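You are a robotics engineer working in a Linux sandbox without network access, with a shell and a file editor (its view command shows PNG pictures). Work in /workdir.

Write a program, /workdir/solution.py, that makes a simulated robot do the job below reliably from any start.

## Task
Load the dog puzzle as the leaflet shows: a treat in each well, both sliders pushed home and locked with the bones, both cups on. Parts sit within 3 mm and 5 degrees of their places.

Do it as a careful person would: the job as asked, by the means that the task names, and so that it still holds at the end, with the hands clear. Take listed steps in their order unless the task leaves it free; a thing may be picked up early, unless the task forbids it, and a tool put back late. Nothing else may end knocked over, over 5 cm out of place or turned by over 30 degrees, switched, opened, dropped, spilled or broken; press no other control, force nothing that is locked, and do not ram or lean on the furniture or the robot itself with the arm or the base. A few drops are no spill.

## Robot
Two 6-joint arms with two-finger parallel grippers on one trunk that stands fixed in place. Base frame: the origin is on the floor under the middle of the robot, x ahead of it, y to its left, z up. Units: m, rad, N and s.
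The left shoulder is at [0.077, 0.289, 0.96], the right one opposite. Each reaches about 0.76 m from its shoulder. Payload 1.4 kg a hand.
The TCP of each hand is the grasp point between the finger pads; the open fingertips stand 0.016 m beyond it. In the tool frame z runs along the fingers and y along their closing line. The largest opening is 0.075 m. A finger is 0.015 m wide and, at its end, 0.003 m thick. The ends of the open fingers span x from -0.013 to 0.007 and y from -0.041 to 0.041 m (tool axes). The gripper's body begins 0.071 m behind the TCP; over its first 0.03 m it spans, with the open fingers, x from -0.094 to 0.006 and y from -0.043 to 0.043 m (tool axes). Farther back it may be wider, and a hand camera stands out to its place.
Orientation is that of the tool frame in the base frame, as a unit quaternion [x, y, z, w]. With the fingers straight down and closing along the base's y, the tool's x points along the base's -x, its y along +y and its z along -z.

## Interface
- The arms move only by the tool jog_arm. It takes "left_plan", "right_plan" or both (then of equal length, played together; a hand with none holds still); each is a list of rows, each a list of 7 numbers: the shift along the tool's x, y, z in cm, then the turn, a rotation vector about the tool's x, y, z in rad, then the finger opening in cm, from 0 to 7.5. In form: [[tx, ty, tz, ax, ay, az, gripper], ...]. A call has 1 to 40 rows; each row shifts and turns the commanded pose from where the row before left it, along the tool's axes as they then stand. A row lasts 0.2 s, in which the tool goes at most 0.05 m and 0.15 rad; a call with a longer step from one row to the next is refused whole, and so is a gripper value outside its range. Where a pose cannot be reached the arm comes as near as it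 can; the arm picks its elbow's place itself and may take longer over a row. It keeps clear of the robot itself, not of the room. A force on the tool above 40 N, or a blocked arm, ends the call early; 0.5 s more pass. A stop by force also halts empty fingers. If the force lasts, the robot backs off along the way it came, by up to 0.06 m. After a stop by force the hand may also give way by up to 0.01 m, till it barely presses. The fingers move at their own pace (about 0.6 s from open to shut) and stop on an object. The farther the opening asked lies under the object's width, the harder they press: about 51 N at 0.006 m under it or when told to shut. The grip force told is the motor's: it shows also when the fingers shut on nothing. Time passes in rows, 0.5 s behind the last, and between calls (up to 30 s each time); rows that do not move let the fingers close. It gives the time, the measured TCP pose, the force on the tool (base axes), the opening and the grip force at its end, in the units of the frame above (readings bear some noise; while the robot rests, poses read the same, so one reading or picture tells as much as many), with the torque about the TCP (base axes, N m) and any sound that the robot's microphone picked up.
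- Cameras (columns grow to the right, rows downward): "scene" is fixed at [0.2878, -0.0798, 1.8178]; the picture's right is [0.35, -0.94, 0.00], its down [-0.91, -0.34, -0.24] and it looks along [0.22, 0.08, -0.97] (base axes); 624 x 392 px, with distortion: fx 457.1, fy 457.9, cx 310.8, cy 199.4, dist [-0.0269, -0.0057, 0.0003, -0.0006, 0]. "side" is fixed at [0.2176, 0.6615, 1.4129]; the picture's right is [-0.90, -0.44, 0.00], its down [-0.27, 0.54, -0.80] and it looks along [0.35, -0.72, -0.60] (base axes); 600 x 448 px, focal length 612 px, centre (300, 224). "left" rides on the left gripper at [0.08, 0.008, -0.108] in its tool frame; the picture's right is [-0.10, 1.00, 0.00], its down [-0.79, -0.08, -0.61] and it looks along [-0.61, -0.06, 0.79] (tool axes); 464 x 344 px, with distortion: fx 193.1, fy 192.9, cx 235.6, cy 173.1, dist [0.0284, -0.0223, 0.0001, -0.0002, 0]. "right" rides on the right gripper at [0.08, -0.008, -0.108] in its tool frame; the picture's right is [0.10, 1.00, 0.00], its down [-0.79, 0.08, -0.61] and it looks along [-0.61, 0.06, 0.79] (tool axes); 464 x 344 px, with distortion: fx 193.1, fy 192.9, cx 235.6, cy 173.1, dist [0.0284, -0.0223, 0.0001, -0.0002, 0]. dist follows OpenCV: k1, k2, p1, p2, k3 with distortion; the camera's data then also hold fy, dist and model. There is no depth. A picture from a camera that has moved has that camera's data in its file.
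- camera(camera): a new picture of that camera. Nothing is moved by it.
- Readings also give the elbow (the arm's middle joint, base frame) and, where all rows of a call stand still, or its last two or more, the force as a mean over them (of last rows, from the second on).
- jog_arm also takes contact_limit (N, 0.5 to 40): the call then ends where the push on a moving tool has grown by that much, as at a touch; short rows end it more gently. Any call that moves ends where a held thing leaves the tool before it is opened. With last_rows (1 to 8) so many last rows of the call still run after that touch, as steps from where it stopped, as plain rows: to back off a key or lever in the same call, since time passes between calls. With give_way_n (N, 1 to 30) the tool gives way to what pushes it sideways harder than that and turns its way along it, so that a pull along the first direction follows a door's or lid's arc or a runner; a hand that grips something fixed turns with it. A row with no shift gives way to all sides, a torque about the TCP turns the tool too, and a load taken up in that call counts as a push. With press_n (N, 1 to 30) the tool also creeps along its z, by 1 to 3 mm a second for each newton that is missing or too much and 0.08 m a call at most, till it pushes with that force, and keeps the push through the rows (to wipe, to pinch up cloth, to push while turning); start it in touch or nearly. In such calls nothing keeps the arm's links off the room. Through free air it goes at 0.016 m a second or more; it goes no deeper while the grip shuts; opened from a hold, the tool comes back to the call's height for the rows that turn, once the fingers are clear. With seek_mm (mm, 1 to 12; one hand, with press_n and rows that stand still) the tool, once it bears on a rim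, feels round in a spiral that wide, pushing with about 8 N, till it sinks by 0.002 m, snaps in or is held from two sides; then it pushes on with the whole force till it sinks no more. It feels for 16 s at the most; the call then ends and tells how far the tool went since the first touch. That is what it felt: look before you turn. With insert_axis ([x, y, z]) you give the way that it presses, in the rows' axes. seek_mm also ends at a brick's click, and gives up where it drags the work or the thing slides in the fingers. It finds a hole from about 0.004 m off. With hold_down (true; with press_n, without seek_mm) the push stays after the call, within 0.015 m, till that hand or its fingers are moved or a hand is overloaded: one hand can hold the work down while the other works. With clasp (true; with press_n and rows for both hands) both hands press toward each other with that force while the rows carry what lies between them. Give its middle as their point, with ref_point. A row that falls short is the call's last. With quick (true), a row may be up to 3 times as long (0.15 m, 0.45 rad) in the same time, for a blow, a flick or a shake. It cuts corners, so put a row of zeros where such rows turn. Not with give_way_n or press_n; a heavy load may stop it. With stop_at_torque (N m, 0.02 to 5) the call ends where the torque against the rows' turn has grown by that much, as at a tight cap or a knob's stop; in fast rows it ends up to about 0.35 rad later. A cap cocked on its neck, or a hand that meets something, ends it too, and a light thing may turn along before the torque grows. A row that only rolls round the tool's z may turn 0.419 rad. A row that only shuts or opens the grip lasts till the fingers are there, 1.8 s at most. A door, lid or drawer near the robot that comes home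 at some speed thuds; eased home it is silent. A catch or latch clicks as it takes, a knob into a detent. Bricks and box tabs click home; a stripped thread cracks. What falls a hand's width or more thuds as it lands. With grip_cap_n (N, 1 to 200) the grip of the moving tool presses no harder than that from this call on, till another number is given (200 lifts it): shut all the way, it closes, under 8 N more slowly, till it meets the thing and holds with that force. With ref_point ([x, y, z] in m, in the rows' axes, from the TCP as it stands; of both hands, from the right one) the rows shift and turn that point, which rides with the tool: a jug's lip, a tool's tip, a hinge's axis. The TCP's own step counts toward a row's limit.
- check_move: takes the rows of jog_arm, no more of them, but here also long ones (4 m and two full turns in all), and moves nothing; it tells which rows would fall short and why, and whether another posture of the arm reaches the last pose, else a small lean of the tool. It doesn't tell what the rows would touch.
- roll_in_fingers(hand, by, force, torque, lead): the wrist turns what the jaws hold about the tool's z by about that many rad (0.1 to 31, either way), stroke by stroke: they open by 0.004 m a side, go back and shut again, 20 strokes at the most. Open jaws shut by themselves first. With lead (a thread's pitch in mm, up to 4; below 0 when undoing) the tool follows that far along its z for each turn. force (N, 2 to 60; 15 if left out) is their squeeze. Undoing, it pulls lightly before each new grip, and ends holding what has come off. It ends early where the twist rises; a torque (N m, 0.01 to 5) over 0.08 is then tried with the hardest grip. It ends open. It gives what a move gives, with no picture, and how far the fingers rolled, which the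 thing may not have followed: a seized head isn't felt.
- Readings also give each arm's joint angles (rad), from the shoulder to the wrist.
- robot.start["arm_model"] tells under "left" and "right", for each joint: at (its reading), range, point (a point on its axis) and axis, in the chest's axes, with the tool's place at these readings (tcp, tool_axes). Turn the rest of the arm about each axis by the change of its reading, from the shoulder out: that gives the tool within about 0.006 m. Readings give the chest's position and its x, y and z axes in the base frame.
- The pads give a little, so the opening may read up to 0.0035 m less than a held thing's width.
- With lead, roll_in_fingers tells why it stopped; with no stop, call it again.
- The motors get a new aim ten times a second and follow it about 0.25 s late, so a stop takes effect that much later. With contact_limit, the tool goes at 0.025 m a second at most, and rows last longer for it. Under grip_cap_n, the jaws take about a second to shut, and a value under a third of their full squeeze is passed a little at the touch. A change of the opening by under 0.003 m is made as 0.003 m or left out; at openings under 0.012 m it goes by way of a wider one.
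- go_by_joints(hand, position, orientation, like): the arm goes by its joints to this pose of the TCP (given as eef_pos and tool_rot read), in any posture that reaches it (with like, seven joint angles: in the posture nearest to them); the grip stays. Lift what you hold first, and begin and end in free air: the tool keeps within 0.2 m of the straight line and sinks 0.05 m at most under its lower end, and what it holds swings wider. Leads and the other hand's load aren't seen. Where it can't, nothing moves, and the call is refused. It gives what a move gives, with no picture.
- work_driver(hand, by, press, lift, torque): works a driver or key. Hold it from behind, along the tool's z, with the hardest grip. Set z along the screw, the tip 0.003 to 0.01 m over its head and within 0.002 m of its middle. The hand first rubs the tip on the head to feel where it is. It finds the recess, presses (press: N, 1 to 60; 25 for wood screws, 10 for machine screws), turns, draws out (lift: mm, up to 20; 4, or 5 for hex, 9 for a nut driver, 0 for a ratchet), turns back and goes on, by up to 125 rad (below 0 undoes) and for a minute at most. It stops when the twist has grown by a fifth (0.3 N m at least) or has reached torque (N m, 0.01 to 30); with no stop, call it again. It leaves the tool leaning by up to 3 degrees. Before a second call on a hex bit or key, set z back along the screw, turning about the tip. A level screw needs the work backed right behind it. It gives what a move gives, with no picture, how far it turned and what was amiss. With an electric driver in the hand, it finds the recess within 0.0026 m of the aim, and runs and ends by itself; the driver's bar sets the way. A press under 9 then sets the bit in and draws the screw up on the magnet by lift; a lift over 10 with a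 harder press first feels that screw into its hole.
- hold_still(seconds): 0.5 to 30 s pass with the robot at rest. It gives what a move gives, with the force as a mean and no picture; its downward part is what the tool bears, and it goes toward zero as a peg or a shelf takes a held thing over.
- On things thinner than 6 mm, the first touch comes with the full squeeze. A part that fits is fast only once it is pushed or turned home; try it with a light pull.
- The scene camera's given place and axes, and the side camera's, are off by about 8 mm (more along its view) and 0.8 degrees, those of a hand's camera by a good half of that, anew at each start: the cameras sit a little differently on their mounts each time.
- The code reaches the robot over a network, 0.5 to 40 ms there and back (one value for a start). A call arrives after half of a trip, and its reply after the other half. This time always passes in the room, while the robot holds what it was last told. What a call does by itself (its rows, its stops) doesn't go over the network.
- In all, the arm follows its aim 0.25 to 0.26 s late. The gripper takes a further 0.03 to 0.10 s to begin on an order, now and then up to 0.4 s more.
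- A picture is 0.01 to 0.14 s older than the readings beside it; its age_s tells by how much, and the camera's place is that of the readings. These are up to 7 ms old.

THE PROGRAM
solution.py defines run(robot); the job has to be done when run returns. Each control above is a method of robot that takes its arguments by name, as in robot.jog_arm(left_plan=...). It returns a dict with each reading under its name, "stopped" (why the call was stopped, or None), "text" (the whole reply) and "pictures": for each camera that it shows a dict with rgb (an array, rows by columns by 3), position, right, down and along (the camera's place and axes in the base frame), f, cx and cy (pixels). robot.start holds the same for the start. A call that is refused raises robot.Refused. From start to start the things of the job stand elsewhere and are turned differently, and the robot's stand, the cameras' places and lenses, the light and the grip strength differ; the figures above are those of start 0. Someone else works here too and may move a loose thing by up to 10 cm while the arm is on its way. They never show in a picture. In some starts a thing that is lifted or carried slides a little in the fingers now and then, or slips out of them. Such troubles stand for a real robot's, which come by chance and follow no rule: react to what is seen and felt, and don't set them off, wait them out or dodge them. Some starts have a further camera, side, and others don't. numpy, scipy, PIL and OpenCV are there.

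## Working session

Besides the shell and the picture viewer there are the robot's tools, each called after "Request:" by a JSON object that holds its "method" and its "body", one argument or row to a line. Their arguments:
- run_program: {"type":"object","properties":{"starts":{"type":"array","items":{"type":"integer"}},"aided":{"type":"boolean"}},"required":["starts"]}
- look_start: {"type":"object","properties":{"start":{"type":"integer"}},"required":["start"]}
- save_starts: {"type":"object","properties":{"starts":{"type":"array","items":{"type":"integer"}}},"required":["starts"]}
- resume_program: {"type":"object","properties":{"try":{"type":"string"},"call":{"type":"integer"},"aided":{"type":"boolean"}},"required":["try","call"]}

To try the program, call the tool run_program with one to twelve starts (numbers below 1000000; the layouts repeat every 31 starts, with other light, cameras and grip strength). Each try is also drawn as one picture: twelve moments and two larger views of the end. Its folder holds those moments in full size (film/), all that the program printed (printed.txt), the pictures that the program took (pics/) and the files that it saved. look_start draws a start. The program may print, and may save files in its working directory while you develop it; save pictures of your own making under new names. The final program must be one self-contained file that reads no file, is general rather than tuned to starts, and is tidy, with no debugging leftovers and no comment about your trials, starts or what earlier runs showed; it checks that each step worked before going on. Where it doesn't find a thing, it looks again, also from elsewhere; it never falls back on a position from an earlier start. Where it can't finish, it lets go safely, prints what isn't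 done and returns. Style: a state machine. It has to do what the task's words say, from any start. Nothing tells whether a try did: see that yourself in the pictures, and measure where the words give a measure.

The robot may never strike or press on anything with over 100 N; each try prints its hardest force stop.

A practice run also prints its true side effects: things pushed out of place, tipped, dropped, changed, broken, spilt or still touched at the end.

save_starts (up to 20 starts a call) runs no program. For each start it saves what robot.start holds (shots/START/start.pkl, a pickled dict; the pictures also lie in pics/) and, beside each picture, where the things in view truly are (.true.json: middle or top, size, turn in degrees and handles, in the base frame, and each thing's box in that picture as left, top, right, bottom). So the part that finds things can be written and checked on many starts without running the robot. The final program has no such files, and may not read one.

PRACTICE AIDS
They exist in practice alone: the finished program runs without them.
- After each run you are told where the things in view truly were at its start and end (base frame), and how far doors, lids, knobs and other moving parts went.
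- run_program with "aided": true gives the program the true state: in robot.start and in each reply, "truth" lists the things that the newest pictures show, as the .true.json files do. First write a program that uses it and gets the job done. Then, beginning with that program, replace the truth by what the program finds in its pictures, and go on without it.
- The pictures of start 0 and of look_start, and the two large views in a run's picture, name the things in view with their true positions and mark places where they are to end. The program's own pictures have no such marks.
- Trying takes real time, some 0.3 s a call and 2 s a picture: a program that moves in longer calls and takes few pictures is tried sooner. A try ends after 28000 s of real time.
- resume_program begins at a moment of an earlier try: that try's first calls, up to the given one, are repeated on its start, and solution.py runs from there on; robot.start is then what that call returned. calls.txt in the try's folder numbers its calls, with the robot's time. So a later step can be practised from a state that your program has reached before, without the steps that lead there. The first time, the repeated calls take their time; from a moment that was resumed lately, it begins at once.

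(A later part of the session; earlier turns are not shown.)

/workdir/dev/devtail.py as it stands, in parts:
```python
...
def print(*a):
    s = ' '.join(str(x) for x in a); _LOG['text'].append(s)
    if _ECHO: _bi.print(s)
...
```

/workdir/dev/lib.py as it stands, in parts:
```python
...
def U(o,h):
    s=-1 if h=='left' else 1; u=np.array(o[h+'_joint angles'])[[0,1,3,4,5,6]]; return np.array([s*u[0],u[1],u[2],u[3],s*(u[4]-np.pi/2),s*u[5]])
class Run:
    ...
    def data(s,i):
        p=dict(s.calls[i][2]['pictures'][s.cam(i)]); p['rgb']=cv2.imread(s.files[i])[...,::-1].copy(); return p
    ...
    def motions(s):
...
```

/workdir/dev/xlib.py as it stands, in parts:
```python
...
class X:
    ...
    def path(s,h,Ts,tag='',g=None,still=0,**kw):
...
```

```bash
cd /workdir; cat dev/lg.sh dev/sum.sh; cat dev/tr.py; cat dev/devtail.py; sed -n 1,200p dev/lib.py
```

```text
#!/bin/sh
# lg.sh run from to : log between state numbers, without moves unless 4th arg
f=$(ls -d /workdir/runs/$1*|head -1)/log.txt
awk -v a=$2 -v b=$3 '/^\[[0-9]+\]/{n=substr($1,2)+0} n>=a&&n<=b' $f | ( [ -n "$4" ] && cat || grep -v "^    move" ) | sed 's/^    / /; s/  */ /g; s/\[ /[/g; s/ \]/]/g' | cut -c1-200
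#!/bin/sh
# sum.sh run [from to]: one line per CHOOSE
f=$(ls -d /workdir/runs/$1*|head -1)/log.txt
awk -v a=${2:-0} -v b=${3:-9999} '/^\[[0-9]+\]/{n=substr($1,2)+0} n>=a&&n<=b' $f | grep "^\[\|plan\|  to \|early\|inslot\|MOVED\|FALLEN\|DROP" | sed 's/^\[\([0-9]*\)\] call \([0-9]*\) t=[0-9]* \(...\).*/|\1\3/; s/  */ /g; s/\[ /[/g; s/ inslot [a-z ]* m/ m/; s/seats //; s/ slant.*//; s/\(-\?\)0\. /0 /g; s/ 74[04]\. *\]/]/; s/ tilt / t/; s/ yaw / y/; s/ plan//; s/ pic.*BOARD/ BOARD/; s/ ended early//; s/right/R/; s/left/L/' | tr -d '\n' | sed 's/|\([0-9]*CHO\)/\n\1/g; s/|[0-9]*\(LIF\|REL\|CAR\|SET\)/ \1/g' | cut -c1-330; echo
# tr.py run from to kind : truth of that kind (board frame) per hand picture, nearest to the hand
from lib import *
R=Run(sys.argv[1]); a,b=int(sys.argv[2]),int(sys.argv[3]); B=None
for i in R.idx:
    T=R.calls[i][2].get('truth') or []
    for t in T:
        if 'board' in t['name']: B=flat(*t['centre'][:2],.774,t['yaw']*DEG)
    if not a<=i<=b or R.cam(i)=='scene': continue
    e=np.array(R.reply(i)[R.cam(i)+'_eef_pos']); C=[t for t in T if sys.argv[4] in t['name']]
    if not C: print(i,'-'); continue
    t=min(C,key=lambda t:norm(t['centre']-e))
    print(i,'base',np.array(t['centre'])*1000,'board',(carry(inv(B),np.array(t['centre']))*1000).round(1),'yaw %.0f'%(wrap(t['yaw']*DEG-yaw_of(B),np.pi)/DEG),'tilt',t['tilt'],'foot %.0f'%(t['foot_top_z'][0]*1000-774))


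# ======== DEV ONLY
import pickle as _pk, time as _time, traceback as _tb, builtins as _bi, io as _io
np.set_printoptions(linewidth=200, suppress=True, precision=1)
_LOG = dict(calls=[], fits=[], states=[], text=[])
_ECHO = False
def print(*a):
    s = ' '.join(str(x) for x in a); _LOG['text'].append(s)
    if _ECHO: _bi.print(s)
class _Rec:
    def __init__(s, r): s.r = r; s.start = r.start; s.Refused = r.Refused; s.npic = 0; s.clock = 0
    def __getattr__(s, name):
        f = getattr(s.r, name)
        def g(**k):
            o = f(**k); d = dict(o); d.pop('text', None) if 'press_n' not in k and not o.get('stopped') else None
            s.clock = o.get('clock', s.clock)
            if d.get('pictures'):
                s.npic += 1
                d['pictures'] = {n: {**p, 'rgb': cv2.imencode('.webp', np.asarray(p['rgb']), [cv2.IMWRITE_WEBP_QUALITY, 101])[1] if _KEEP else None} for n, p in d['pictures'].items()}
            _LOG['calls'].append((name, k, d))
            if o.get('stopped'): print('  !! stopped', o['stopped'])
            return o
        return g
_KEEP = False
def _snap(job):
    r = job.robot; job.robot = None
    for a in job.arms: a.robot = None; a.reply = {k: v for k, v in a.reply.items() if k not in ('pictures', 'truth', 'text')}
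    f = _io.BytesIO(); P = _pk.Pickler(f); G = {id(globals()[n]): n for n in ('TREAT','SLIDER','BONE','CUP','Job','Arm','Belief','World','Thing','Slot','Plan')}
    try: return _flatten(job, {})
    finally:
        job.robot = r
        for a in job.arms: a.robot = r
def _flatten(o, memo):
    if isinstance(o, Kind): return ('K', FALLEN.index(o) if o in FALLEN else o.name)
    if isinstance(o, (Job, Arm, Belief, World, Thing, Slot, Plan, Lag)):
        if id(o) in memo: return ('R', id(o))
        memo[id(o)] = 1
        return ('O', type(o).__name__, id(o), {k: _flatten(v, memo) for k, v in vars(o).items()})
    if isinstance(o, list): return ('L', [_flatten(v, memo) for v in o])
    if isinstance(o, Counter): return ('C', {k.name: v for k, v in o.items()}, 'C')
    if isinstance(o, np.ndarray): return ('V', o.astype(np.float16) if o.size > 10000 else o.astype(np.float32) if o.size > 5000 else o.copy())
    return ('V', o)
def _restore(t, memo):
    if t[0] == 'K': return FALLEN[t[1]] if isinstance(t[1], int) else next(k for k in KINDS if k.name == t[1])
    if t[0] == 'R': return memo[t[1]]
    if t[0] == 'C': return Counter({State[k]: v for k, v in t[1].items()})
    if t[0] == 'L': return [_restore(v, memo) for v in t[1]]
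    if t[0] == 'V': return t[1].astype(float) if isinstance(t[1], np.ndarray) and t[1].dtype.kind == 'f' else t[1]
    o = memo[t[2]] = object.__new__(globals()[t[1]])
    for k, v in t[3].items(): setattr(o, k, _restore(v, memo))
    return o
def _wrap_state(name):
    f = getattr(Job, name)
    def g(s):
        import zlib
        _LOG['states'].append((len(_LOG['calls']), name, zlib.compress(_pk.dumps(_snap(s)), 1)))
        print(f'[{len(_LOG["states"])-1}] call {len(_LOG["calls"])} t={s.robot.clock:.0f} {name.upper()}')
        o = f(s)
        if name in ('choose', 'approach') and s.plan is not None and o in (State.APPROACH, State.GRASP):
            p = s.plan; T = p.thing.pose @ p.grasp
            print(f'    plan {p.cost:.1f} {p.arm.side} {p.thing.kind.name} {p.thing.pose[:3,3]*1000} tilt {np.degrees(np.arcsin(-T[2,0])):.0f} yaw {np.degrees(yaw_of(T))%360-180:.0f} w {p.width*1000:.0f}', 'ASIDE' if p.aside else '')
        if name == 'carry': print('    to', s.slot.name if s.slot else s.target[:3, 3] * 1000)
        if name == 'survey' and o is State.CHOOSE:
            print('    board', s.belief.board()[:2, 3] * 1000, round(yaw_of(s.belief.board()) / DEG, 1), 'tray', None if s.world.tray is None else s.world.tray[:2, 3] * 1000, ' '.join(f'{t.kind.name[0]}({t.pose[0,3]*1000:.0f},{t.pose[1,3]*1000:.0f}){t.score:.2f}' for t in s.world.loose))
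        return o
    setattr(Job, name, g)
for _s in State:
    if _s is not State.DONE: _wrap_state(_s.name.lower())
def _wrap_fit(name):
    f = globals()[name]
    def g(picture, *a, **k):
        o = f(picture, *a, **k); kind = a[0].name if isinstance(a[0], Kind) else name[4:]
        _LOG['fits'].append((len(_LOG['calls']) - 1, kind, a[1] if isinstance(a[0], Kind) else a[0], o.seen.astype(np.float32), o.agree, o.share, picture.camera, o.merit))
        return o
    globals()[name] = g
for _n in ('fit_board', 'fit_part', 'fit_fingers'): _wrap_fit(_n)
_look = Job.look
def _look2(s):
    A = s.arm; before = (A.pose() @ A.lens(), s.belief.board()); n = len(_LOG['fits']); p = _look(s)
    F = [f for f in _LOG['fits'][n:] if f[1] == 'board']; f = max(F, key=lambda f: f[4]) if F else None
    if s.board_seen:
        d = to_twist(inv(inv(before[1]) @ before[0]) @ inv(s.belief.board()) @ p.camera)
        print(f'    pic {len(_LOG["calls"])-1} board {f[4]} {f[5]:.2f} jump {norm(d[:3])/DEG:.2f}deg {norm(d[3:])/MM:.1f}mm' + (f' BOARD MOVED {apart(before[1], s.belief.board())[0]/MM:.0f}' if apart(before[1], s.belief.board())[0] > .003 else ''))
    else: print(f'    pic {len(_LOG["calls"])-1} no board' + (f' ({f[4]} {f[5]:.2f})' if f else ''))
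    return p
Job.look = _look2
_UN = np.repeat([DEG, MM], 3)
_ch = Job.check_hold
def _ch2(s, p):
    b = s.held; n = len(_LOG['fits']); _ch(s, p); F = _LOG['fits'][n:]; f = max(F, key=lambda f: f[7])
    t = f'    held {f[4]} m{f[7]:.2f} n{len(F)} {to_twist(shift(-PAD) @ s.held @ inv(b) @ shift(PAD)) / _UN}'
    if s.slot is not None and s.target is not None:
        o = to_twist(inv(s.target) @ inv(s.belief.board()) @ s.arm.pose() @ s.held) / _UN
        if norm(o[3:]) < 30: t += f' off {o}'
    print(t)
Job.check_hold = _ch2
_tr = World.track
def _tr2(s, p, t, *a):
    b = t.pose; n = len(_LOG['fits']); o = _tr(s, p, t, *a); F = _LOG['fits'][n:]
    if F: f = max(F, key=lambda f: f[7]); print(f'    track {t.kind.name} {b[:2,3]*1000} {"ok" if o else "NO"} {f[4]} m{f[7]:.2f} n{len(F)} {(t.pose-b)[:3,3]*1000} tilt {tilt_of(t.pose)/DEG:.1f}')
    return o
World.track = _tr2
_fs = World.find_in_slot
def _fs2(s, p, slot):
    m, part = _fs(s, p, slot); e = inv(s.belief.board() @ slot.home) @ p.camera
    print(f'    inslot {slot.name} m{m:.2f} {to_twist(inv(slot.home) @ part) / _UN} seats {slot.seats(part)} slant {np.degrees(np.arccos(unit(e[:3,3])[2])):.0f}'); return m, part
World.find_in_slot = _fs2
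_grip = Arm.grip
def _grip2(s, *a, **k):
    _grip(s, *a, **k); print(f'    grip {s.opening*1000:.1f} -> {s.read("opening")*1000:.1f} F {s.read("gripper_force")}')
Arm.grip = _grip2
_follow = Arm.follow
def _follow2(s, path, *a, **k):
    goal = s.pose(joints=path[-1]); _follow(s, path, *a, **k); d = s.pose()
    print(f'    move {s.side[0]} to {goal[:3,3]*1000} err {(d-goal)[:3,3]*1000} {apart(d,goal)[1]/DEG:.2f}deg F {s.read("force")} op {s.read("opening")*1000:.1f}')
Arm.follow = _follow2
def _verdict(r):
    T = r.camera(camera='scene').get('truth')
    if not T: return
    b = next(t for t in T if 'board' in t['name']); B = flat(*b['centre'][:2], .774, b['yaw'] * DEG); out = []; bad = 0
    seen = {}
    for n, k, o in _LOG['calls']:
        TT = o.get('truth') or []; bb = next((t for t in TT if 'board' in t['name']), None)
        for t in TT:
            if bb and 'treat' in t['name']:
                loc = carry(inv(flat(*bb['centre'][:2], .774, bb['yaw'] * DEG)), t['centre'])
                for sl in board_slots()[:4]:
                    d = norm((loc - sl.home[:3, 3])[:2]) / MM
                    if d < 12: seen[sl.name] = f't{d:.0f}' + ('!' if d > 3 or 5 < t['tilt'] < 175 else '')
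    out += list(seen.values()); bad += len(seen) < 4 or '!' in ''.join(out)
    for sl in board_slots():
        C = [(norm((carry(inv(B), t['centre']) - sl.home[:3, 3])[:2]) / MM, t) for t in T if sl.kind.name in t['name']]
        if sl.kind is TREAT: continue
        d, t = min(C, key=lambda c: c[0]) if C else (999, None)
        if t is None: out.append(sl.kind.name[0] + '?'); bad += 1; continue
        dz = t['foot_top_z'][0] / MM - 774 - sl.home[2, 3] / MM; yaw = wrap(t['yaw'] * DEG - yaw_of(B), np.pi) / DEG if sl.kind.period else 0
        ok = d < 2.5 and abs(dz) < 1.6 and t['tilt'] < 3 and abs(yaw) < 4.1; bad += not ok
        out.append(f'{sl.kind.name[0]}{d:.0f}/{yaw:.0f}' + ('' if ok else f'!z{dz:.0f}t{t["tilt"]}'))
    print('END truth', 'OK' if not bad else 'BAD', ' '.join(out))
_DROP = {}
_carry = Job.carry
def _carry2(s):
    kind = s.plan.thing.kind; todo = _DROP.get(kind.name)
    if not todo or s.visits[State.SET_DOWN] or s.plan.aside or sum(sl.done for sl in s.world.slots) in _DROP.setdefault('at', []): return _carry(s)
    angle = todo.pop(0) * DEG; _DROP['at'].append(sum(sl.done for sl in s.world.slots)); arm = s.arm; opts = []
    axis = unit(inv(s.held)[:3, 1] * (1, 1, 0))
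    for spot in free_spots(s.world, CUP, 3):
        for h in np.arange(0.025, 0.13, 0.01):
            for sign in (1, -1):
                T = raised(spot, h) @ pose(about(2, YAWS)) @ pose(rot(sign * angle * axis)) @ shift(0, 0, -kind.height / 2) @ inv(s.held)
                c = stance_costs(s.world, arm, T, OPEN_HAND) + 300 * h; opts.append((c.min(), h, T[c.argmin()]))
    c, h, T = min(opts, key=lambda o: o[0]); print(f'    DROP {kind.name} cost {c:.0f} h {h:.3f}')
    if c > 100: return _carry(s)
    s.travel(s.over(T)); arm.move(T); arm.grip(WIDE_OPEN); arm.move(s.over(T, 0.01)); arm.grip(0); raise Trouble('dropped on purpose')
Job.carry = _carry2
_sf = World.scan_fallen
def _sf2(s, *a):
    b = list(s.loose); _sf(s, *a)
    for t in s.loose:
        if t not in b: print(f'    FALLEN {FALLEN.index(t.kind)} {t.pose[:3,3]*1000} yaw {yaw_of(t.pose)/DEG:.0f} m{t.merit:.2f}')
World.scan_fallen = _sf2
_RESUME = None
_SKIP = ()
def run(robot):
    t0 = _time.process_time(); r = _Rec(robot)
    _LOG['start'] = {**robot.start, 'pictures': {n: {**p, 'rgb': np.asarray(p['rgb'])[::8, ::8].copy()} for n, p in robot.start.get('pictures', {}).items()}}
    try:
        if _RESUME:
            import zlib, base64
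            job = _restore(_pk.loads(zlib.decompress(base64.b64decode(_RESUME[1]))), {}); job.robot = r
            for a in job.arms: a.robot = r
            job.run(State[_RESUME[0].upper()])
        else:
            job = Job(r)
            for sl in job.world.slots: sl.done = sl.kind.name in _SKIP
            job.run()
        for a in job.arms: print(a.side, (a.errors() * 1000).round(1).tolist(), a.lag.terms * 1000)
    except Exception:
        print(_tb.format_exc())
    finally:
        try: _verdict(r)
        except Exception: print(_tb.format_exc())
        print(f'END cpu {_time.process_time()-t0:.0f}s clock {r.clock} calls {len(_LOG["calls"])} pics {r.npic}')
        if not _ECHO:
            open('log.txt', 'w').write('\n'.join(_LOG['text'])); _pk.dump(_LOG, open('log.pkl', 'wb'))
            _bi.print('\n'.join(t for t in _LOG['text'] if t.startswith(('END', 'Not', 'The', 'Trace')) or 'early' in t)[-500:])
import glob,pickle,sys,os,time
for _f in sorted(glob.glob('/workdir/src/*.py')): exec(compile(open(_f).read(),_f,'exec'))
np.set_printoptions(linewidth=200,suppress=True,precision=2)
from vis import mont,pics
def shot(i): return pickle.load(open(f'/workdir/shots/{i}/start.pkl','rb'))
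def draw(pic,sets,c=None,r=50,s=360):
    if c is None: c=sets[0].mean(0)
    c=np.array(c,float); k=s/(2*r)
    im=cv2.warpAffine(np.asarray(pic.data['rgb']),np.array([[k,0,s/2-k*c[0]],[0,k,s/2-k*c[1]]]),(s,s),flags=cv2.INTER_CUBIC)
    for uv,col in zip(sets,[(255,0,255),(0,0,255),(255,255,0),(255,0,0)]):
        for u in (uv-c)*k+s/2: cv2.circle(im,tuple(np.clip(u*16,-1e5,1e5).astype(int)),14,col,-1,cv2.LINE_AA,4)
    return im
import zlib
_t=open('/workdir/dev/devtail.py').read()
exec(_t[_t.index('def _restore'):_t.index('def _wrap_state')])
def U(o,h):
    s=-1 if h=='left' else 1; u=np.array(o[h+'_joint angles'])[[0,1,3,4,5,6]]; return np.array([s*u[0],u[1],u[2],u[3],s*(u[4]-np.pi/2),s*u[5]])
class Run:
    def __init__(s,name):
        s.dir=sorted(glob.glob(f'/workdir/runs/{name}*'))[0]; s.L=pickle.load(open(s.dir+'/log.pkl','rb')); s.calls=s.L['calls']; s.fits=s.L['fits']
        idx=[i for i,c in enumerate(s.calls) if c[0]=='camera']
        files=[f for f in sorted(glob.glob(s.dir+'/pics/*.png'),key=lambda f:int(os.path.basename(f).split('_')[0])) if not os.path.basename(f).startswith('000')]
        s.files=dict(zip(idx,files[-len(idx):])); s.idx=idx
    def cam(s,i): return s.calls[i][1]['camera']
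    def data(s,i):
        p=dict(s.calls[i][2]['pictures'][s.cam(i)]); p['rgb']=cv2.imread(s.files[i])[...,::-1].copy(); return p
    def job(s,k): return _restore(pickle.loads(zlib.decompress(s.L['states'][k][2])),{})
    def job_after(s,i): return s.job(next((k for k,x in enumerate(s.L['states']) if x[0]>i),len(s.L['states'])-1))
    def reply(s,i): return next(c[2] for c in s.calls[i::-1] if c[0]!='camera')
    def pic(s,i):
        p=Picture(s.data(i)); j=s.job_after(i); c=s.cam(i)
        if c in('left','right'):
            a=j.arms[c=='right']; a.joints=U(s.reply(i),c); p.camera=a.pose()@a.lens(); p.lens=a.lens()
            F=[f for f in s.fits if f[0]==i and f[1]!='fingers' and f[1]!='board']
            if F: p.camera=F[-1][6]
            p.blockers=[planes_of(x)@a.lens() for x in hand_pieces(s.reply(i)[c+'_opening'])]
        elif j.scene_camera is not None and c=='scene': p.camera=j.scene_camera
        return p
    def show(s,i,kinds=None,c=None,r=None,size=464,last=False):
        p=s.pic(i); K={k.name:k for k in KINDS}; sets=[]
        F=[f for f in s.fits if f[0]==i and f[1] in K and (kinds is None or f[1] in kinds)]
        if last: F=F[-1:]
        for f in F:
            k=K[f[1]]; pts=np.vstack([k.rims[::2,:3],silhouette(p,f[3],k.pieces)[0][::3]]); sets.append((p.project(carry(f[3],pts)),f))
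        if r: im=draw(p,[np.vstack([x for x,f in sets])] if sets else [],c if c is not None else sets[-1][0].mean(0) if sets else (235,190),r,size)
        else:
            im=p.data['rgb'].copy()
            for uv,f in sets:
                for u in uv: cv2.circle(im,tuple(np.clip(u*16,-1e5,1e5).astype(int)),8,(255,0,255),-1,cv2.LINE_AA,4)
                cv2.putText(im,f'{f[1][0]}{f[5]:.2f}',tuple(np.clip(uv.max(0),0,999).astype(int)),0,.35,(255,255,0))
        cv2.putText(im,f'{i}'+(f' {sets[-1][1][4]} {sets[-1][1][5]:.2f}' if r and sets else ''),(3,14),0,.5,(255,255,255),1,cv2.LINE_AA); return im
    def motions(s):
        out=[]; aim={}; base={h:shift(.06,y,.96) for h,y in(('left',.3),('right',-.3))}; q={}
        rd=U
        for i,(n,k,o) in enumerate(s.calls):
            if n=='go_by_joints':
                h=k['hand']; aim[h]=pose(Rotation.from_quat(k['orientation']).as_matrix(),k['position']); q[h]=rd(o,h)
            if n=='jog_arm':
                h='left' if 'left_plan' in k else 'right'
                if h not in aim: continue
                A=[inverse(inv(base[h])@aim[h])]
                for r in k[h+'_plan']: aim[h]=aim[h]@from_twist(np.r_[r[3:6],np.array(r[:3])/100]); A.append(inverse(inv(base[h])@aim[h]))
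                out.append((i,h,np.array(A),q[h],rd(o,h),o)); q[h]=rd(o,h)
                if o['stopped'] or 'press_n' in k: del aim[h]
        return out
def setpic(d):
    p=Picture({**d['data'],'rgb':cv2.imread(d['file'])[...,::-1].copy()}); p.camera=d['camera']; p.blockers=d['blockers']; return p
KN={k.name:k for k in KINDS}
def tpose(t): return flat(*t['centre'][:2],t['foot_top_z'][0],t['yaw']*DEG)
```

```bash
cd /workdir; grep -n "ended early\|stopped\|STOP" runs/019_start0/log.txt | head -30; grep -n "ended early" runs/019_start20/log.txt | head -30
```

```text
234:grasp ended early: the treat is not between the fingers
668:  !! stopped stopped in row 8 (right hand): the force on the tool passed its limit at 40 N (the readings are from after the stop); the commanded pose is now the measured one
669:carry ended early: stopped in row 8 (right hand): the force on the tool passed its limit at 40 N (the readings are from after the stop); the commanded pose is now the measured one
672:  !! stopped stopped in row 9 (right hand): the force on the tool passed its limit at 40 N (the readings are from after the stop); the commanded pose is now the measured one
673:lift ended early: stopped in row 9 (right hand): the force on the tool passed its limit at 40 N (the readings are from after the stop); the commanded pose is now the measured one
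676:  !! stopped stopped in row 8 (right hand): the force on the tool passed its limit at 40 N (the readings are from after the stop); the commanded pose is now the measured one
677:lift ended early: stopped in row 8 (right hand): the force on the tool passed its limit at 40 N (the readings are from after the stop); the commanded pose is now the measured one
680:  !! stopped stopped in row 7 (right hand): the force on the tool passed its limit at 40 N (the readings are from after the stop); the commanded pose is now the measured one
681:lift ended early: stopped in row 7 (right hand): the force on the tool passed its limit at 40 N (the readings are from after the stop); the commanded pose is now the measured one
684:  !! stopped stopped in row 6 (right hand): the force on the tool passed its limit at 40 N (the readings are from after the stop); the commanded pose is now the measured one
685:lift ended early: stopped in row 6 (right hand): the force on the tool passed its limit at 40 N (the readings are from after the stop); the commanded pose is now the measured one
688:  !! stopped stopped in row 10 (right hand): the force on the tool passed its limit at 40 N (the readings are from after the stop); the commanded pose is now the measured one
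689:lift ended early: stopped in row 10 (right hand): the force on the tool passed its limit at 40 N (the readings are from after the stop); the commanded pose is now the measured one
692:  !! stopped stopped in row 6 (right hand): the force on the tool passed its limit at 40 N (the readings are from after the stop); the commanded pose is now the measured one
693:lift ended early: stopped in row 6 (right hand): the force on the tool passed its limit at 40 N (the readings are from after the stop); the commanded pose is now the measured one
696:  !! stopped stopped in row 7 (right hand): the force on the tool passed its limit at 40 N (the readings are from after the stop); the commanded pose is now the measured one
697:lift ended early: stopped in row 7 (right hand): the force on the tool passed its limit at 40 N (the readings are from after the stop); the commanded pose is now the measured one
700:  !! stopped stopped in row 6 (right hand): the force on the tool passed its limit at 40 N (the readings are from after the stop); the commanded pose is now the measured one
701:lift ended early: stopped in row 6 (right hand): the force on the tool passed its limit at 40 N (the readings are from after the stop); the commanded pose is now the measured one
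704:  !! stopped stopped in row 6 (right hand): the force on the tool passed its limit at 40 N (the readings are from after the stop); the commanded pose is now the measured one
705:lift ended early: stopped in row 6 (right hand): the force on the tool passed its limit at 40 N (the readings are from after the stop); the commanded pose is now the measured one
708:  !! stopped stopped in row 7 (right hand): the force on the tool passed its limit at 40 N (the readings are from after the stop); the commanded pose is now the measured one
709:lift ended early: stopped in row 7 (right hand): the force on the tool passed its limit at 40 N (the readings are from after the stop); the commanded pose is now the measured one
712:  !! stopped stopped in row 7 (right hand): the force on the tool passed its limit at 40 N (the readings are from after the stop); the commanded pose is now the measured one
713:lift ended early: stopped in row 7 (right hand): the force on the tool passed its limit at 40 N (the readings are from after the stop); the commanded pose is now the measured one
716:  !! stopped stopped in row 8 (right hand): the force on the tool passed its limit at 40 N (the readings are from after the stop); the commanded pose is now the measured one
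717:lift ended early: stopped in row 8 (right hand): the force on the tool passed its limit at 40 N (the readings are from after the stop); the commanded pose is now the measured one
720:  !! stopped stopped in row 7 (right hand): the force on the tool passed its limit at 40 N (the readings are from after the stop); the commanded pose is now the measured one
721:lift ended early: stopped in row 7 (right hand): the force on the tool passed its limit at 40 N (the readings are from after the stop); the commanded pose is now the measured one
724:  !! stopped stopped in row 6 (right hand): the force on the tool passed its limit at 40 N (the readings are from after the stop); the commanded pose is now the measured one
537:approach ended early: stopped in row 40 (right hand): the arm was blocked (hand on something outside); the commanded pose is now the measured one
547:approach ended early: stopped in row 18 (right hand): the force on the tool passed its limit at 40 N (the readings are from after the stop); the commanded pose is now the measured one
557:approach ended early: stopped in row 18 (right hand): the force on the tool passed its limit at 40 N (the readings are from after the stop); the commanded pose is now the measured one
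567:approach ended early: stopped in row 18 (right hand): the force on the tool passed its limit at 40 N (the readings are from after the stop); the commanded pose is now the measured one
570:recover ended early: stopped in row 6 (right hand): the force on the tool passed its limit at 40 N (the readings are from after the stop); the commanded pose is now the measured one
580:approach ended early: stopped in row 18 (right hand): the force on the tool passed its limit at 40 N (the readings are from after the stop); the commanded pose is now the measured one
590:approach ended early: stopped in row 19 (right hand): the force on the tool passed its limit at 40 N (the readings are from after the stop); the commanded pose is now the measured one
593:recover ended early: stopped in row 5 (right hand): the force on the tool passed its limit at 40 N (the readings are from after the stop); the commanded pose is now the measured one
603:approach ended early: stopped in row 18 (right hand): the force on the tool passed its limit at 40 N (the readings are from after the stop); the commanded pose is now the measured one
606:recover ended early: stopped in row 4 (right hand): the force on the tool passed its limit at 40 N (the readings are from after the stop); the commanded pose is now the measured one
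616:approach ended early: stopped in row 18 (right hand): the force on the tool passed its limit at 40 N (the readings are from after the stop); the commanded pose is now the measured one
627:approach ended early: stopped in row 19 (right hand): the force on the tool passed its limit at 40 N (the readings are from after the stop); the commanded pose is now the measured one
630:recover ended early: stopped in row 5 (right hand): the force on the tool passed its limit at 40 N (the readings are from after the stop); the commanded pose is now the measured one
640:approach ended early: stopped in row 20 (right hand): the force on the tool passed its limit at 40 N (the readings are from after the stop); the commanded pose is now the measured one
650:approach ended early: stopped in row 18 (right hand): the force on the tool passed its limit at 40 N (the readings are from after the stop); the commanded pose is now the measured one
661:approach ended early: stopped in row 18 (right hand): the force on the tool passed its limit at 40 N (the readings are from after the stop); the commanded pose is now the measured one
664:recover ended early: stopped in row 5 (right hand): the force on the tool passed its limit at 40 N (the readings are from after the stop); the commanded pose is now the measured one
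```

```bash
cd /workdir/dev; sed -n 650,682p ../runs/019_start0/log.txt | cut -c1-170; cat > q1.py <<'E'
from lib import *
R=Run(sys.argv[1]); a,b=int(sys.argv[2]),int(sys.argv[3])
for i in range(a,b):
    n,k,o=R.calls[i]
    if n=='camera': continue
    h=k.get('hand') or ('left' if 'left_plan' in k else 'right')
    print(i,n,len(k.get(h+'_plan',[])),U(o,h),o[h+'_force'],np.array(o[h+'_eef_pos'])*1000,(o['stopped'] or '')[:60])
E
grep -n "^\[" ../runs/019_start0/log.txt | awk -F: '$1>640 && $1<690'
```

```text
    plan 5.1 right cup [616.8 -71.3 744. ] tilt 28 yaw 20 w 18 
[134] call 393 t=809 APPROACH
    move l to [278.1 438.5 955.8] err [1.4 1.1 0.4] 0.47deg F [1.1, -0.1, -1.1] op 74.9
    move r to [610.5 -73.6 831.5] err [ 1.5 -1.   1.7] 0.23deg F [1.1, -0.3, 0.7] op 74.9
    pic 397 board 140 0.72 jump 0.35deg 2.3mm
    track cup [616.8 -71.3] ok 160 m0.72 n1 [-0.8  0.8 -0. ] tilt 0.0
    plan 4.6 right cup [616.  -70.5 744. ] tilt 28 yaw 20 w 18 
[135] call 398 t=827 GRASP
    grip 34.4 -> 33.9 F 0.0
    move r to [609.7 -72.8 793.5] err [-0.1 -1.2 -2.2] 0.21deg F [1.0, 0.8, 0.3] op 33.9
    pic 400 board 107 0.68 jump 0.18deg 0.8mm
    track cup [616.  -70.5] ok 155 m0.59 n1 [-0.4 -1.   0. ] tilt 0.0
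    grip 0.0 -> 20.8 F 30.1
[136] call 403 t=834 LIFT
    move r to [610.9 -71.9 857.8] err [-2.7 -0.2 -3.9] 0.91deg F [-5.6, -2.5, -2.0] op 20.8
    pic 404 board 156 0.57 jump 1.13deg 14.9mm BOARD MOVED 12
    held 130 m0.55 n1 [ 0.   0.7 -0.  -0.7 -0.3  0.2]
[137] call 405 t=837 CARRY
  !! stopped stopped in row 8 (right hand): the force on the tool passed its limit at 40 N (the readings are from after the stop); the commanded pose is now the measured 
carry ended early: stopped in row 8 (right hand): the force on the tool passed its limit at 40 N (the readings are from after the stop); the commanded pose is now the mea
[138] call 406 t=840 RECOVER
[139] call 406 t=840 LIFT
  !! stopped stopped in row 9 (right hand): the force on the tool passed its limit at 40 N (the readings are from after the stop); the commanded pose is now the measured 
lift ended early: stopped in row 9 (right hand): the force on the tool passed its limit at 40 N (the readings are from after the stop); the commanded pose is now the meas
[140] call 407 t=842 RECOVER
[141] call 407 t=842 LIFT
  !! stopped stopped in row 8 (right hand): the force on the tool passed its limit at 40 N (the readings are from after the stop); the commanded pose is now the measured 
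lift ended early: stopped in row 8 (right hand): the force on the tool passed its limit at 40 N (the readings are from after the stop); the commanded pose is now the meas
[142] call 408 t=844 RECOVER
[143] call 408 t=844 LIFT
  !! stopped stopped in row 7 (right hand): the force on the tool passed its limit at 40 N (the readings are from after the stop); the commanded pose is now the measured 
lift ended early: stopped in row 7 (right hand): the force on the tool passed its limit at 40 N (the readings are from after the stop); the commanded pose is now the meas
[144] call 409 t=846 RECOVER
641:[130] call 388 t=802 RELEASE
644:[131] call 390 t=806 CHOOSE
645:[132] call 390 t=806 INSPECT
649:[133] call 393 t=809 CHOOSE
651:[134] call 393 t=809 APPROACH
657:[135] call 398 t=827 GRASP
663:[136] call 403 t=834 LIFT
667:[137] call 405 t=837 CARRY
670:[138] call 406 t=840 RECOVER
671:[139] call 406 t=840 LIFT
674:[140] call 407 t=842 RECOVER
675:[141] call 407 t=842 LIFT
678:[142] call 408 t=844 RECOVER
679:[143] call 408 t=844 LIFT
682:[144] call 409 t=846 RECOVER
683:[145] call 409 t=846 LIFT
686:[146] call 410 t=848 RECOVER
687:[147] call 410 t=848 LIFT
```

```bash
cd /workdir/dev; python3 q1.py 019_start0 393 426; python3 - <<'E'
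from lib import *
R=Run('019_start0')
for i,h,A,q0,q1,o in R.motions():
    if i in (403,405): print(i); print(A.round(2))
E
```

```text
393 jog_arm 30 [0.55 0.   1.9  1.1  0.   0.01] [1.1, -0.1, -1.1] [284.2 438.  957.9] 
394 jog_arm 40 [0.39 1.15 0.65 0.77 0.01 0.07] [0.8, 0.5, 0.0] [618.2 -67.4 844.2] 
395 jog_arm 1 [0.39 1.15 0.65 0.77 0.01 0.07] [1.1, -0.3, 0.7] [618.2 -67.4 844.2] 
396 hold_still 0 [0.39 1.15 0.65 0.77 0.01 0.07] [0.6, 0.5, -0.2] [618.1 -67.4 844.1] 
398 jog_arm 1 [0.39 1.15 0.66 0.78 0.01 0.07] [-2.2, 0.1, -0.5] [617.5 -67.7 843.7] 
399 jog_arm 8 [0.4  1.17 0.78 0.63 0.01 0.07] [1.0, 0.8, 0.3] [615.2 -62.2 803.4] 
401 jog_arm 1 [0.41 1.17 0.76 0.64 0.02 0.07] [5.0, 2.9, 0.8] [616.9 -61.6 806.4] 
402 jog_arm 1 [0.41 1.17 0.76 0.65 0.02 0.07] [1.2, 0.5, 0.4] [616.6 -61.4 805.9] 
403 jog_arm 12 [0.41 1.19 0.48 0.92 0.02 0.07] [-5.6, -2.5, -2.0] [613.7 -61.8 865.6] 
405 jog_arm 8 [0.4  1.25 0.51 1.04 0.02 0.07] [2.9, 0.8, 0.0] [575.8 -79.5 816. ] stopped in row 8 (right hand): the force on the tool passed 
406 jog_arm 14 [0.4  1.24 0.53 1.15 0.02 0.07] [7.9, 3.2, 0.7] [549.3 -93.4 810.5] stopped in row 9 (right hand): the force on the tool passed 
407 jog_arm 15 [0.4  1.27 0.49 1.24 0.02 0.07] [-5.6, -2.4, -1.1] [532.9 -99.1 807.6] stopped in row 8 (right hand): the force on the tool passed 
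408 jog_arm 13 [0.4  1.25 0.52 1.19 0.02 0.07] [7.6, 2.0, 1.6] [539.7 -94.8 808.6] stopped in row 7 (right hand): the force on the tool passed 
409 jog_arm 15 [0.4  1.28 0.49 1.25 0.02 0.07] [-4.0, -1.4, -0.7] [528.1 -99.5 802.7] stopped in row 6 (right hand): the force on the tool passed 
410 jog_arm 14 [0.4  1.25 0.52 1.2  0.02 0.07] [5.9, 3.5, 0.2] [538.1 -96.9 807.6] stopped in row 10 (right hand): the force on the tool passed
411 jog_arm 15 [0.4  1.27 0.51 1.25 0.02 0.06] [-1.2, -1.3, 0.1] [ 526.9 -101.3  799.6] stopped in row 6 (right hand): the force on the tool passed 
412 jog_arm 14 [0.4  1.28 0.5  1.21 0.01 0.06] [1.8, 0.9, -0.6] [535.4 -95.9 800.7] stopped in row 7 (right hand): the force on the tool passed 
413 jog_arm 12 [0.4  1.27 0.49 1.21 0.01 0.06] [6.5, 1.6, 1.9] [539.2 -95.  806.2] stopped in row 6 (right hand): the force on the tool passed 
414 jog_arm 14 [0.41 1.28 0.49 1.24 0.01 0.06] [7.5, 3.0, -0.8] [532.4 -97.1 802.5] stopped in row 6 (right hand): the force on the tool passed 
415 jog_arm 14 [0.4  1.28 0.48 1.23 0.01 0.06] [-2.7, -1.1, -0.9] [535.1 -97.6 803.1] stopped in row 7 (right hand): the force on the tool passed 
416 jog_arm 14 [0.4  1.28 0.51 1.24 0.01 0.06] [7.8, 3.1, -2.0] [ 525.  -100.9  794.8] stopped in row 7 (right hand): the force on the tool passed 
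417 jog_arm 15 [0.4  1.29 0.49 1.23 0.01 0.06] [3.6, 1.6, -0.2] [531.6 -97.8 798.4] stopped in row 8 (right hand): the force on the tool passed 
418 jog_arm 14 [0.4  1.27 0.52 1.2  0.01 0.06] [8.1, 2.8, 2.2] [537.3 -95.6 802.1] stopped in row 7 (right hand): the force on the tool passed 
419 jog_arm 14 [0.4  1.27 0.5  1.22 0.01 0.06] [3.0, 2.4, -1.2] [534.8 -96.3 801.1] stopped in row 6 (right hand): the force on the tool passed 
420 jog_arm 13 [0.4  1.29 0.51 1.25 0.01 0.06] [-4.2, -2.9, -0.9] [ 523.3 -101.3  792.9] stopped in row 9 (right hand): the force on the tool passed 
421 jog_arm 16 [0.4  1.27 0.49 1.21 0.01 0.06] [2.5, 1.7, -1.3] [539.1 -96.4 804.3] stopped in row 8 (right hand): the force on the tool passed 
422 jog_arm 14 [0.4  1.29 0.48 1.25 0.01 0.06] [5.7, 2.6, 0.9] [531.  -99.2 798.7] stopped in row 6 (right hand): the force on the tool passed 
423 jog_arm 14 [0.4  1.26 0.53 1.21 0.01 0.06] [2.6, 1.7, -1.1] [533.9 -98.5 801.9] stopped in row 5 (right hand): the force on the tool passed 
424 jog_arm 15 [0.4  1.28 0.51 1.23 0.01 0.06] [4.8, 2.5, -1.2] [531.6 -99.9 798.7] stopped in row 6 (right hand): the force on the tool passed 
425 jog_arm 14 [0.4  1.27 0.52 1.22 0.01 0.06] [-4.6, -1.2, -0.9] [533.  -99.3 800.3] stopped in row 8 (right hand): the force on the tool passed 
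403
[[0.41 1.16 0.79 0.62 0.02 0.08]
 [0.41 1.16 0.78 0.63 0.02 0.08]
 [0.41 1.15 0.74 0.67 0.02 0.08]
 [0.41 1.15 0.71 0.72 0.02 0.08]
 [0.41 1.14 0.67 0.76 0.02 0.08]
 [0.41 1.16 0.63 0.8  0.02 0.08]
 [0.41 1.16 0.59 0.83 0.02 0.08]
 [0.41 1.17 0.55 0.87 0.02 0.08]
 [0.41 1.17 0.53 0.88 0.02 0.08]
 [0.41 1.17 0.51 0.89 0.02 0.08]
 [0.41 1.18 0.51 0.9  0.02 0.08]
 [0.41 1.18 0.5  0.9  0.02 0.08]
 [0.41 1.18 0.5  0.9  0.02 0.08]]
405
[[0.41 1.18 0.5  0.9  0.02 0.08]
 [0.41 1.18 0.49 0.91 0.02 0.08]
 [0.41 1.2  0.45 0.94 0.02 0.08]
 [0.41 1.21 0.41 0.98 0.02 0.08]
 [0.41 1.23 0.39 1.   0.02 0.08]
 [0.41 1.23 0.38 1.01 0.02 0.08]
 [0.41 1.24 0.38 1.02 0.02 0.08]
 [0.41 1.24 0.37 1.02 0.02 0.08]
 [0.41 1.24 0.37 1.02 0.02 0.08]]
```

```bash
cd /workdir/dev; sed -n 520,572p ../runs/019_start20/log.txt | cut -c1-200; tail -8 ../runs/019_start20/log.txt | cut -c1-420
```

```text
    move l to [495.  265.6 804.1] err [-1.   0.5 -3. ] 0.42deg F [-7.1, 0.1, 0.0] op 43.2
    move l to [495.  265.6 798.1] err [-0.   0.5 -0.9] 0.23deg F [4.9, -0.7, -1.0] op 43.2
    pic 328 board 292 0.79 jump 0.10deg 0.5mm
    held 86 m0.69 n1 [ 0.1  0.1 -0.1 -0.   0.   0. ] off [-0.2  0.1  0.  -0.6 -0.3 -4. ]
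[103] call 329 t=670 RELEASE
    grip 50.0 -> 50.3 F 0.1
    move l to [494.7 265.9 824.1] err [ 0.7  0.1 -0.3] 0.17deg F [0.9, 0.0, -0.3] op 50.3
[104] call 331 t=672 CHOOSE
[105] call 331 t=672 INSPECT
    move l to [503.8 267.5 845.5] err [ 0.1  0.  -0.3] 0.30deg F [1.1, -0.2, -0.9] op 75.0
    pic 332 board 322 0.75 jump 0.05deg 0.2mm
    inslot left bone m0.78 [ 0.   0.   0.1 -0.6 -0.3 -0. ] seats True slant 23
[106] call 333 t=675 CHOOSE
    plan 19.1 right bone [ 775.2 -331.2  740. ] tilt 54 yaw 0 w 47 
[107] call 333 t=675 APPROACH
    move l to [269.7 437.  953.7] err [ 0.5 -0.7  2.7] 0.38deg F [0.0, 1.0, -0.7] op 75.0
  !! stopped stopped in row 40 (right hand): the arm was blocked (hand on something outside); the commanded pose is now the measured one
approach ended early: stopped in row 40 (right hand): the arm was blocked (hand on something outside); the commanded pose is now the measured one
[108] call 335 t=689 RECOVER
[109] call 336 t=690 SURVEY
    move r to [ 742.9 -333.2  822.4] err [0.  0.6 2.1] 0.38deg F [-2.5, 0.5, 0.2] op 75.0
    move r to [ 260.6 -418.6  958.6] err [-0.8 -0.5  0.3] 0.83deg F [-1.1, 0.8, 0.0] op 75.0
    board [467.9 184.9] -77.9 tray [ 535. -130.] c(604,-67)0.83 c(703,-202)0.70 t(884,80)0.77 t(878,-381)0.69 t(743,6)0.58 t(630,477)0.57 t(870,-50)0.55 b(775,-331)0.50 t(250,576)0.50
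[110] call 340 t=705 CHOOSE
    plan 19.2 right bone [ 775.2 -331.2  740. ] tilt 54 yaw 0 w 47 
[111] call 340 t=705 APPROACH
  !! stopped stopped in row 18 (right hand): the force on the tool passed its limit at 40 N (the readings are from after the stop); the commanded pose is now the measured one
approach ended early: stopped in row 18 (right hand): the force on the tool passed its limit at 40 N (the readings are from after the stop); the commanded pose is now the measured one
[112] call 342 t=722 RECOVER
    move r to [ 733.5 -328.6  822.8] err [14.2 -1.5 47.4] 6.59deg F [2.2, -0.8, -0.8] op 75.0
[113] call 344 t=725 SURVEY
    move r to [ 260.8 -417.8  958.3] err [-0.7 -0.3 -1.5] 0.62deg F [-2.2, 0.8, -1.9] op 75.0
    board [467.9 184.9] -77.9 tray [ 535. -130.] c(604,-67)0.83 c(703,-202)0.70 t(884,82)0.76 t(878,-381)0.67 t(630,475)0.58 t(743,6)0.57 t(194,534)0.55 t(870,-50)0.50 b(775,-331)0.50 t(250,576)0.50
[114] call 347 t=736 CHOOSE
    plan 19.2 right bone [ 775.2 -331.2  740. ] tilt 54 yaw 0 w 47 
[115] call 347 t=736 APPROACH
  !! stopped stopped in row 18 (right hand): the force on the tool passed its limit at 40 N (the readings are from after the stop); the commanded pose is now the measured one
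approach ended early: stopped in row 18 (right hand): the force on the tool passed its limit at 40 N (the readings are from after the stop); the commanded pose is now the measured one
[116] call 349 t=754 RECOVER
    move r to [ 732.5 -328.   822.9] err [17.1 -0.9 56.8] 8.07deg F [-8.2, 0.3, 0.1] op 75.0
[117] call 351 t=757 SURVEY
    move r to [ 260.7 -417.5  958.4] err [ 0.8  0.  -1.1] 0.36deg F [0.4, -0.8, -0.2] op 75.0
    board [467.9 184.9] -77.9 tray [ 535. -130.] c(604,-67)0.83 c(703,-202)0.70 t(884,80)0.74 t(878,-381)0.69 t(743,5)0.59 t(630,477)0.56 t(194,534)0.54 t(870,-50)0.50 b(775,-331)0.50 t(250,576)0.50
[118] call 354 t=768 CHOOSE
    plan 19.2 right bone [ 775.2 -331.2  740. ] tilt 54 yaw 0 w 47 
[119] call 354 t=768 APPROACH
  !! stopped stopped in row 18 (right hand): the force on the tool passed its limit at 40 N (the readings are from after the stop); the commanded pose is now the measured one
approach ended early: stopped in row 18 (right hand): the force on the tool passed its limit at 40 N (the readings are from after the stop); the commanded pose is now the measured one
[120] call 356 t=785 RECOVER
  !! stopped stopped in row 6 (right hand): the force on the tool passed its limit at 40 N (the readings are from after the stop); the commanded pose is now the measured one
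recover ended early: stopped in row 6 (right hand): the force on the tool passed its limit at 40 N (the readings are from after the stop); the commanded pose is now the measured one
[121] call 357 t=787 RECOVER
    move r to [ 731.  -330.4  823. ] err [ 2.   0.5 15.5] 1.18deg F [1.0, 0.5, 0.1] op 75.0
[157] call 419 t=1046 FINISH
    move r to [ 720.7 -328.6  823.7] err [ 3.7  0.7 13.1] 1.75deg F [9.8, -0.5, -1.1] op 75.0
    move r to [ 260.8 -418.3  958.3] err [ 0.6 -0.4  0.4] 0.10deg F [0.4, 1.2, 0.5] op 75.0
Not done: right bone, left cup, right cup
left [[-17.2, 11.9, -7.3, 26.6, -6.2, 41.8], [0.0, 0.0, 0.0, 0.0, 0.0, 0.0], [0.0, 4.4, 32.2, 15.2, 8.5, 0.0], [1.8, 0.5, 0.4, 0.5, 0.9, 0.7], [-3.6, -18.9, -0.2, -7.1, 5.7, -3.1], [-1.2, -10.9, -7.9, -0.1, 1.2, 1.3]] [ 3.5 -3.3  5.7 -8.   0.7  1.1  2.   7.7  2.3  3.7  3.7  2.4]
right [[-19.2, 2.9, -38.1, 187.8, -43.0, -26.4], [-0.0, 0.0, 0.0, -0.0, -0.0, -0.0], [0.0, 14.8, 31.6, 10.5, 7.4, 0.0], [1.7, 0.6, 0.5, 0.6, 1.6, 0.7], [-9.8, -2.2, -0.3, 9.7, -3.0, -10.2], [-1.6, 0.5, 5.9, -1.8, -0.2, 1.7]] [ 0.9  1.  -1.7  3.1 -4.   4.2  2.   3.9  3.   4.3  2.1  1.9]
END truth BAD t1 t2 t2 t1 s1/0 s1/0 b1/0 b148/0!z0t0 c387/0!z-24t0 c228/0!z-24t0
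END cpu 82s clock 1060.5 calls 424 pics 106
```

```bash
cd /workdir/dev; python3 q1.py 019_start20 333 360; python3 - <<'E'
from lib import *
R=Run('019_start20')
for i,h,A,q0,q1,o in R.motions():
    if i in (334,341): print(i,q0,q1); print(A[-8:].round(2)); print(o.get('text','')[:900])
E
```

```text
333 jog_arm 19 [ 0.55 -0.01  1.9   1.11 -0.   -0.01] [0.0, 1.0, -0.7] [282.6 436.1 959.7] 
334 jog_arm 40 [-0.03  1.24  0.65  0.09  0.    0.01] [-19.3, 0.7, 0.8] [ 784.5 -320.8  894.3] stopped in row 40 (right hand): the arm was blocked (hand on
335 go_by_joints 0 [-0.03  1.26  0.73  0.11  0.    0.01] [-13.8, 0.4, -3.4] [ 764.7 -321.4  834.4] 
336 jog_arm 11 [-0.03  1.22  0.69  0.18  0.    0.01] [-2.5, 0.5, 0.2] [ 764.8 -321.2  868.8] 
337 jog_arm 40 [-0.34  0.03  2.22  0.38  0.   -0.01] [3.0, -1.5, -0.2] [ 375.9 -411.1  885.9] 
338 jog_arm 15 [-0.55 -0.01  1.9   1.1   0.01 -0.01] [-1.1, 0.8, 0.0] [ 281.9 -438.2  958.5] 
340 jog_arm 40 [-0.03  0.9   1.25 -0.15 -0.    0.01] [-6.9, -0.7, 0.7] [ 723.4 -318.2  896.5] 
341 jog_arm 21 [-0.02  1.29  0.73  0.14  0.    0.  ] [-2.2, 0.4, -4.2] [ 757.1 -317.1  814.7] stopped in row 18 (right hand): the force on the tool passed
342 jog_arm 8 [-0.03  1.15  0.69  0.2   0.    0.  ] [2.2, -0.8, -0.8] [ 767.2 -321.   915.7] 
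343 go_by_joints 0 [-0.03  1.15  0.69  0.21  0.    0.  ] [1.5, 0.1, -0.9] [ 766.8 -320.5  912.6] 
344 jog_arm 40 [-0.35 -0.04  2.18  0.49  0.   -0.01] [-3.8, 2.2, -0.8] [ 365.8 -412.7  908.4] 
345 jog_arm 14 [-0.55  0.01  1.9   1.1   0.01 -0.01] [-2.2, 0.8, -1.9] [ 282.  -437.3  955.1] 
347 jog_arm 40 [-0.03  0.9   1.24 -0.13 -0.    0.01] [4.7, -0.5, 0.1] [ 723.8 -318.4  898.5] 
348 jog_arm 21 [-0.02  1.28  0.73  0.14  0.    0.01] [-3.0, 0.3, -4.4] [ 756.4 -316.4  816.5] stopped in row 18 (right hand): the force on the tool passed
349 jog_arm 8 [-0.03  1.13  0.7   0.18  0.    0.01] [-8.2, 0.3, 0.1] [ 768.8 -320.   926.8] 
350 go_by_joints 0 [-0.03  1.13  0.7   0.18  0.    0.01] [2.3, 0.3, 1.5] [ 769.  -319.6  923.3] 
351 jog_arm 40 [-0.35 -0.05  2.19  0.5  -0.01 -0.01] [0.5, 0.9, 0.0] [ 365.4 -409.8  912.4] 
352 jog_arm 14 [-0.55  0.    1.9   1.1   0.   -0.  ] [0.4, -0.8, -0.2] [ 283.3 -436.7  956.3] 
354 jog_arm 40 [-0.03  0.91  1.24 -0.13 -0.    0.01] [-7.8, 0.3, 1.3] [ 723.5 -317.5  895.1] 
355 jog_arm 21 [-0.03  1.26  0.69  0.11 -0.    0.01] [-6.2, 1.3, -1.5] [ 770.9 -319.1  852.2] stopped in row 18 (right hand): the force on the tool passed
356 jog_arm 6 [-0.03  1.25  0.76  0.14 -0.    0.01] [9.7, -0.9, -1.1] [ 754.  -318.7  823.2] stopped in row 6 (right hand): the force on the tool passed 
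357 jog_arm 7 [-0.03  1.18  0.69  0.27 -0.    0.01] [1.0, 0.5, 0.1] [ 755.8 -318.9  881.4] 
358 go_by_joints 0 [-0.03  1.18  0.69  0.27 -0.    0.01] [-1.8, 0.1, 0.6] [ 755.5 -319.2  881.5] 
359 jog_arm 40 [-0.37  0.    2.15  0.55  0.   -0.01] [0.5, -0.2, 0.0] [ 358.7 -416.5  903.6] 
334 [-0.56 -0.01  1.9   1.1   0.   -0.  ] [-0.03  1.24  0.65  0.09  0.    0.01]
[[-0.02  1.12  0.87  0.03  0.    0.01]
 [-0.02  1.15  0.83  0.05  0.    0.01]
 [-0.02  1.17  0.79  0.06  0.    0.01]
 [-0.02  1.19  0.75  0.08  0.    0.01]
 [-0.02  1.21  0.71  0.1   0.    0.01]
 [-0.02  1.24  0.67  0.11  0.    0.01]
 [-0.02  1.26  0.63  0.13  0.    0.01]
 [-0.02  1.28  0.59  0.15  0.    0.01]]
clock: 689.0
left_eef_pos: [0.2828, 0.4361, 0.9598]
left_tool_rot: [-0.272, 0.96, 0.02, 0.068]
left_force: [0.1, -0.4, 0.0]
left_moment: [0.05, 0.02, -0.02]
left_opening: 0.075
left_gripper_force: 0.0
left_joint angles: [-0.548, -0.005, 0.0, 1.895, 1.107, 1.573, 0.005]
left_elbow: [0.0761, 0.3101, 1.224]
right_eef_pos: [0.7845, -0.3208, 0.8943]
right_tool_rot: [0.016, 0.834, -0.007, 0.552]
right_force: [-19.3, 0.7, 0.8]
right_moment: [-0.11, 0.06, -0.04]
right_opening: 0.075
right_gripper_force: 0.1
right_joint angles: [-0.03, 1.236, 0.0, 0.649, 0.087, 1.573, 0.009]
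right_elbow: [0.329, -0.308, 1.047]
right joints allow a turn about the tool's z of: [1.92, -2.094]
chest position: [-0.0001, -0.0, 0.9599]
chest axes: [[1.0, 0.0, 0.0001], [0.0, 1.0, 0.0], [-0.0001, 0.0, 1.0]]
stops so far: 1
stopped in row 40 (right hand): the arm was blocked (hand on something outside); the commanded pose 
341 [-0.03  0.9   1.25 -0.15 -0.    0.01] [-0.02  1.29  0.73  0.14  0.    0.  ]
[[-0.02  1.26  0.62  0.13  0.    0.01]
 [-0.02  1.29  0.58  0.15  0.    0.01]
 [-0.02  1.3   0.56  0.16  0.    0.01]
 [-0.02  1.31  0.54  0.17  0.    0.01]
 [-0.02  1.31  0.53  0.17  0.    0.01]
 [-0.02  1.32  0.53  0.17  0.    0.01]
 [-0.02  1.32  0.53  0.17  0.    0.01]
 [-0.02  1.32  0.53  0.17  0.    0.01]]
clock: 721.7
left_eef_pos: [0.283, 0.4362, 0.96]
left_tool_rot: [-0.272, 0.959, 0.02, 0.069]
left_force: [-0.3, -0.9, 0.7]
left_moment: [-0.02, -0.03, 0.02]
left_opening: 0.075
left_gripper_force: 0.1
left_joint angles: [-0.548, -0.003, 0.0, 1.894, 1.107, 1.573, 0.005]
left_elbow: [0.0761, 0.3101, 1.224]
right_eef_pos: [0.7571, -0.3171, 0.8147]
right_tool_rot: [0.013, 0.88, -0.005, 0.475]
right_force: [-2.2, 0.4, -4.2]
right_moment: [-0.01, 0.03, 0.02]
right_opening: 0.075
right_gripper_force: 0.1
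right_joint angles: [-0.024, 1.286, 0.0, 0.728, 0.138, 1.573, 0.003]
right_elbow: [0.333, -0.3068, 1.0342]
right joints allow a turn about the tool's z of: [1.92, -2.094]
chest position: [0.0001, -0.0, 0.9599]
chest axes: [[1.0, 0.0, -0.0001], [0.0, 1.0, 0.0001], [0.0001, -0.0001, 1.0]]
stops so far: 2, the hardest at 40 N
stopped in row 18 (right hand): the force on the tool passed its limit a
```

```bash
cd /workdir/dev; python3 - <<'E'
from lib import *
R=Run('019_start20')
ims=[R.data(339)['rgb']]
import glob
f=sorted(glob.glob(R.dir+'/film/*')); print([os.path.basename(x) for x in f])
cv2.imwrite('/workdir/v/a.png',cv2.resize(ims[0][...,::-1],None,fx=1.5,fy=1.5))
E
ls ../runs/019_start20
```

```text
['00_0s.png', '01_37s.png', '02_95s.png', '03_142s.png', '04_207s.png', '05_288s.png', '06_457s.png', '07_639s.png', '08_769s.png', '09_866s.png', '10_995s.png', '11_1061s.png']
calls.txt
film
film.png
log.pkl
log.txt
pics
printed.txt
solution.py
```

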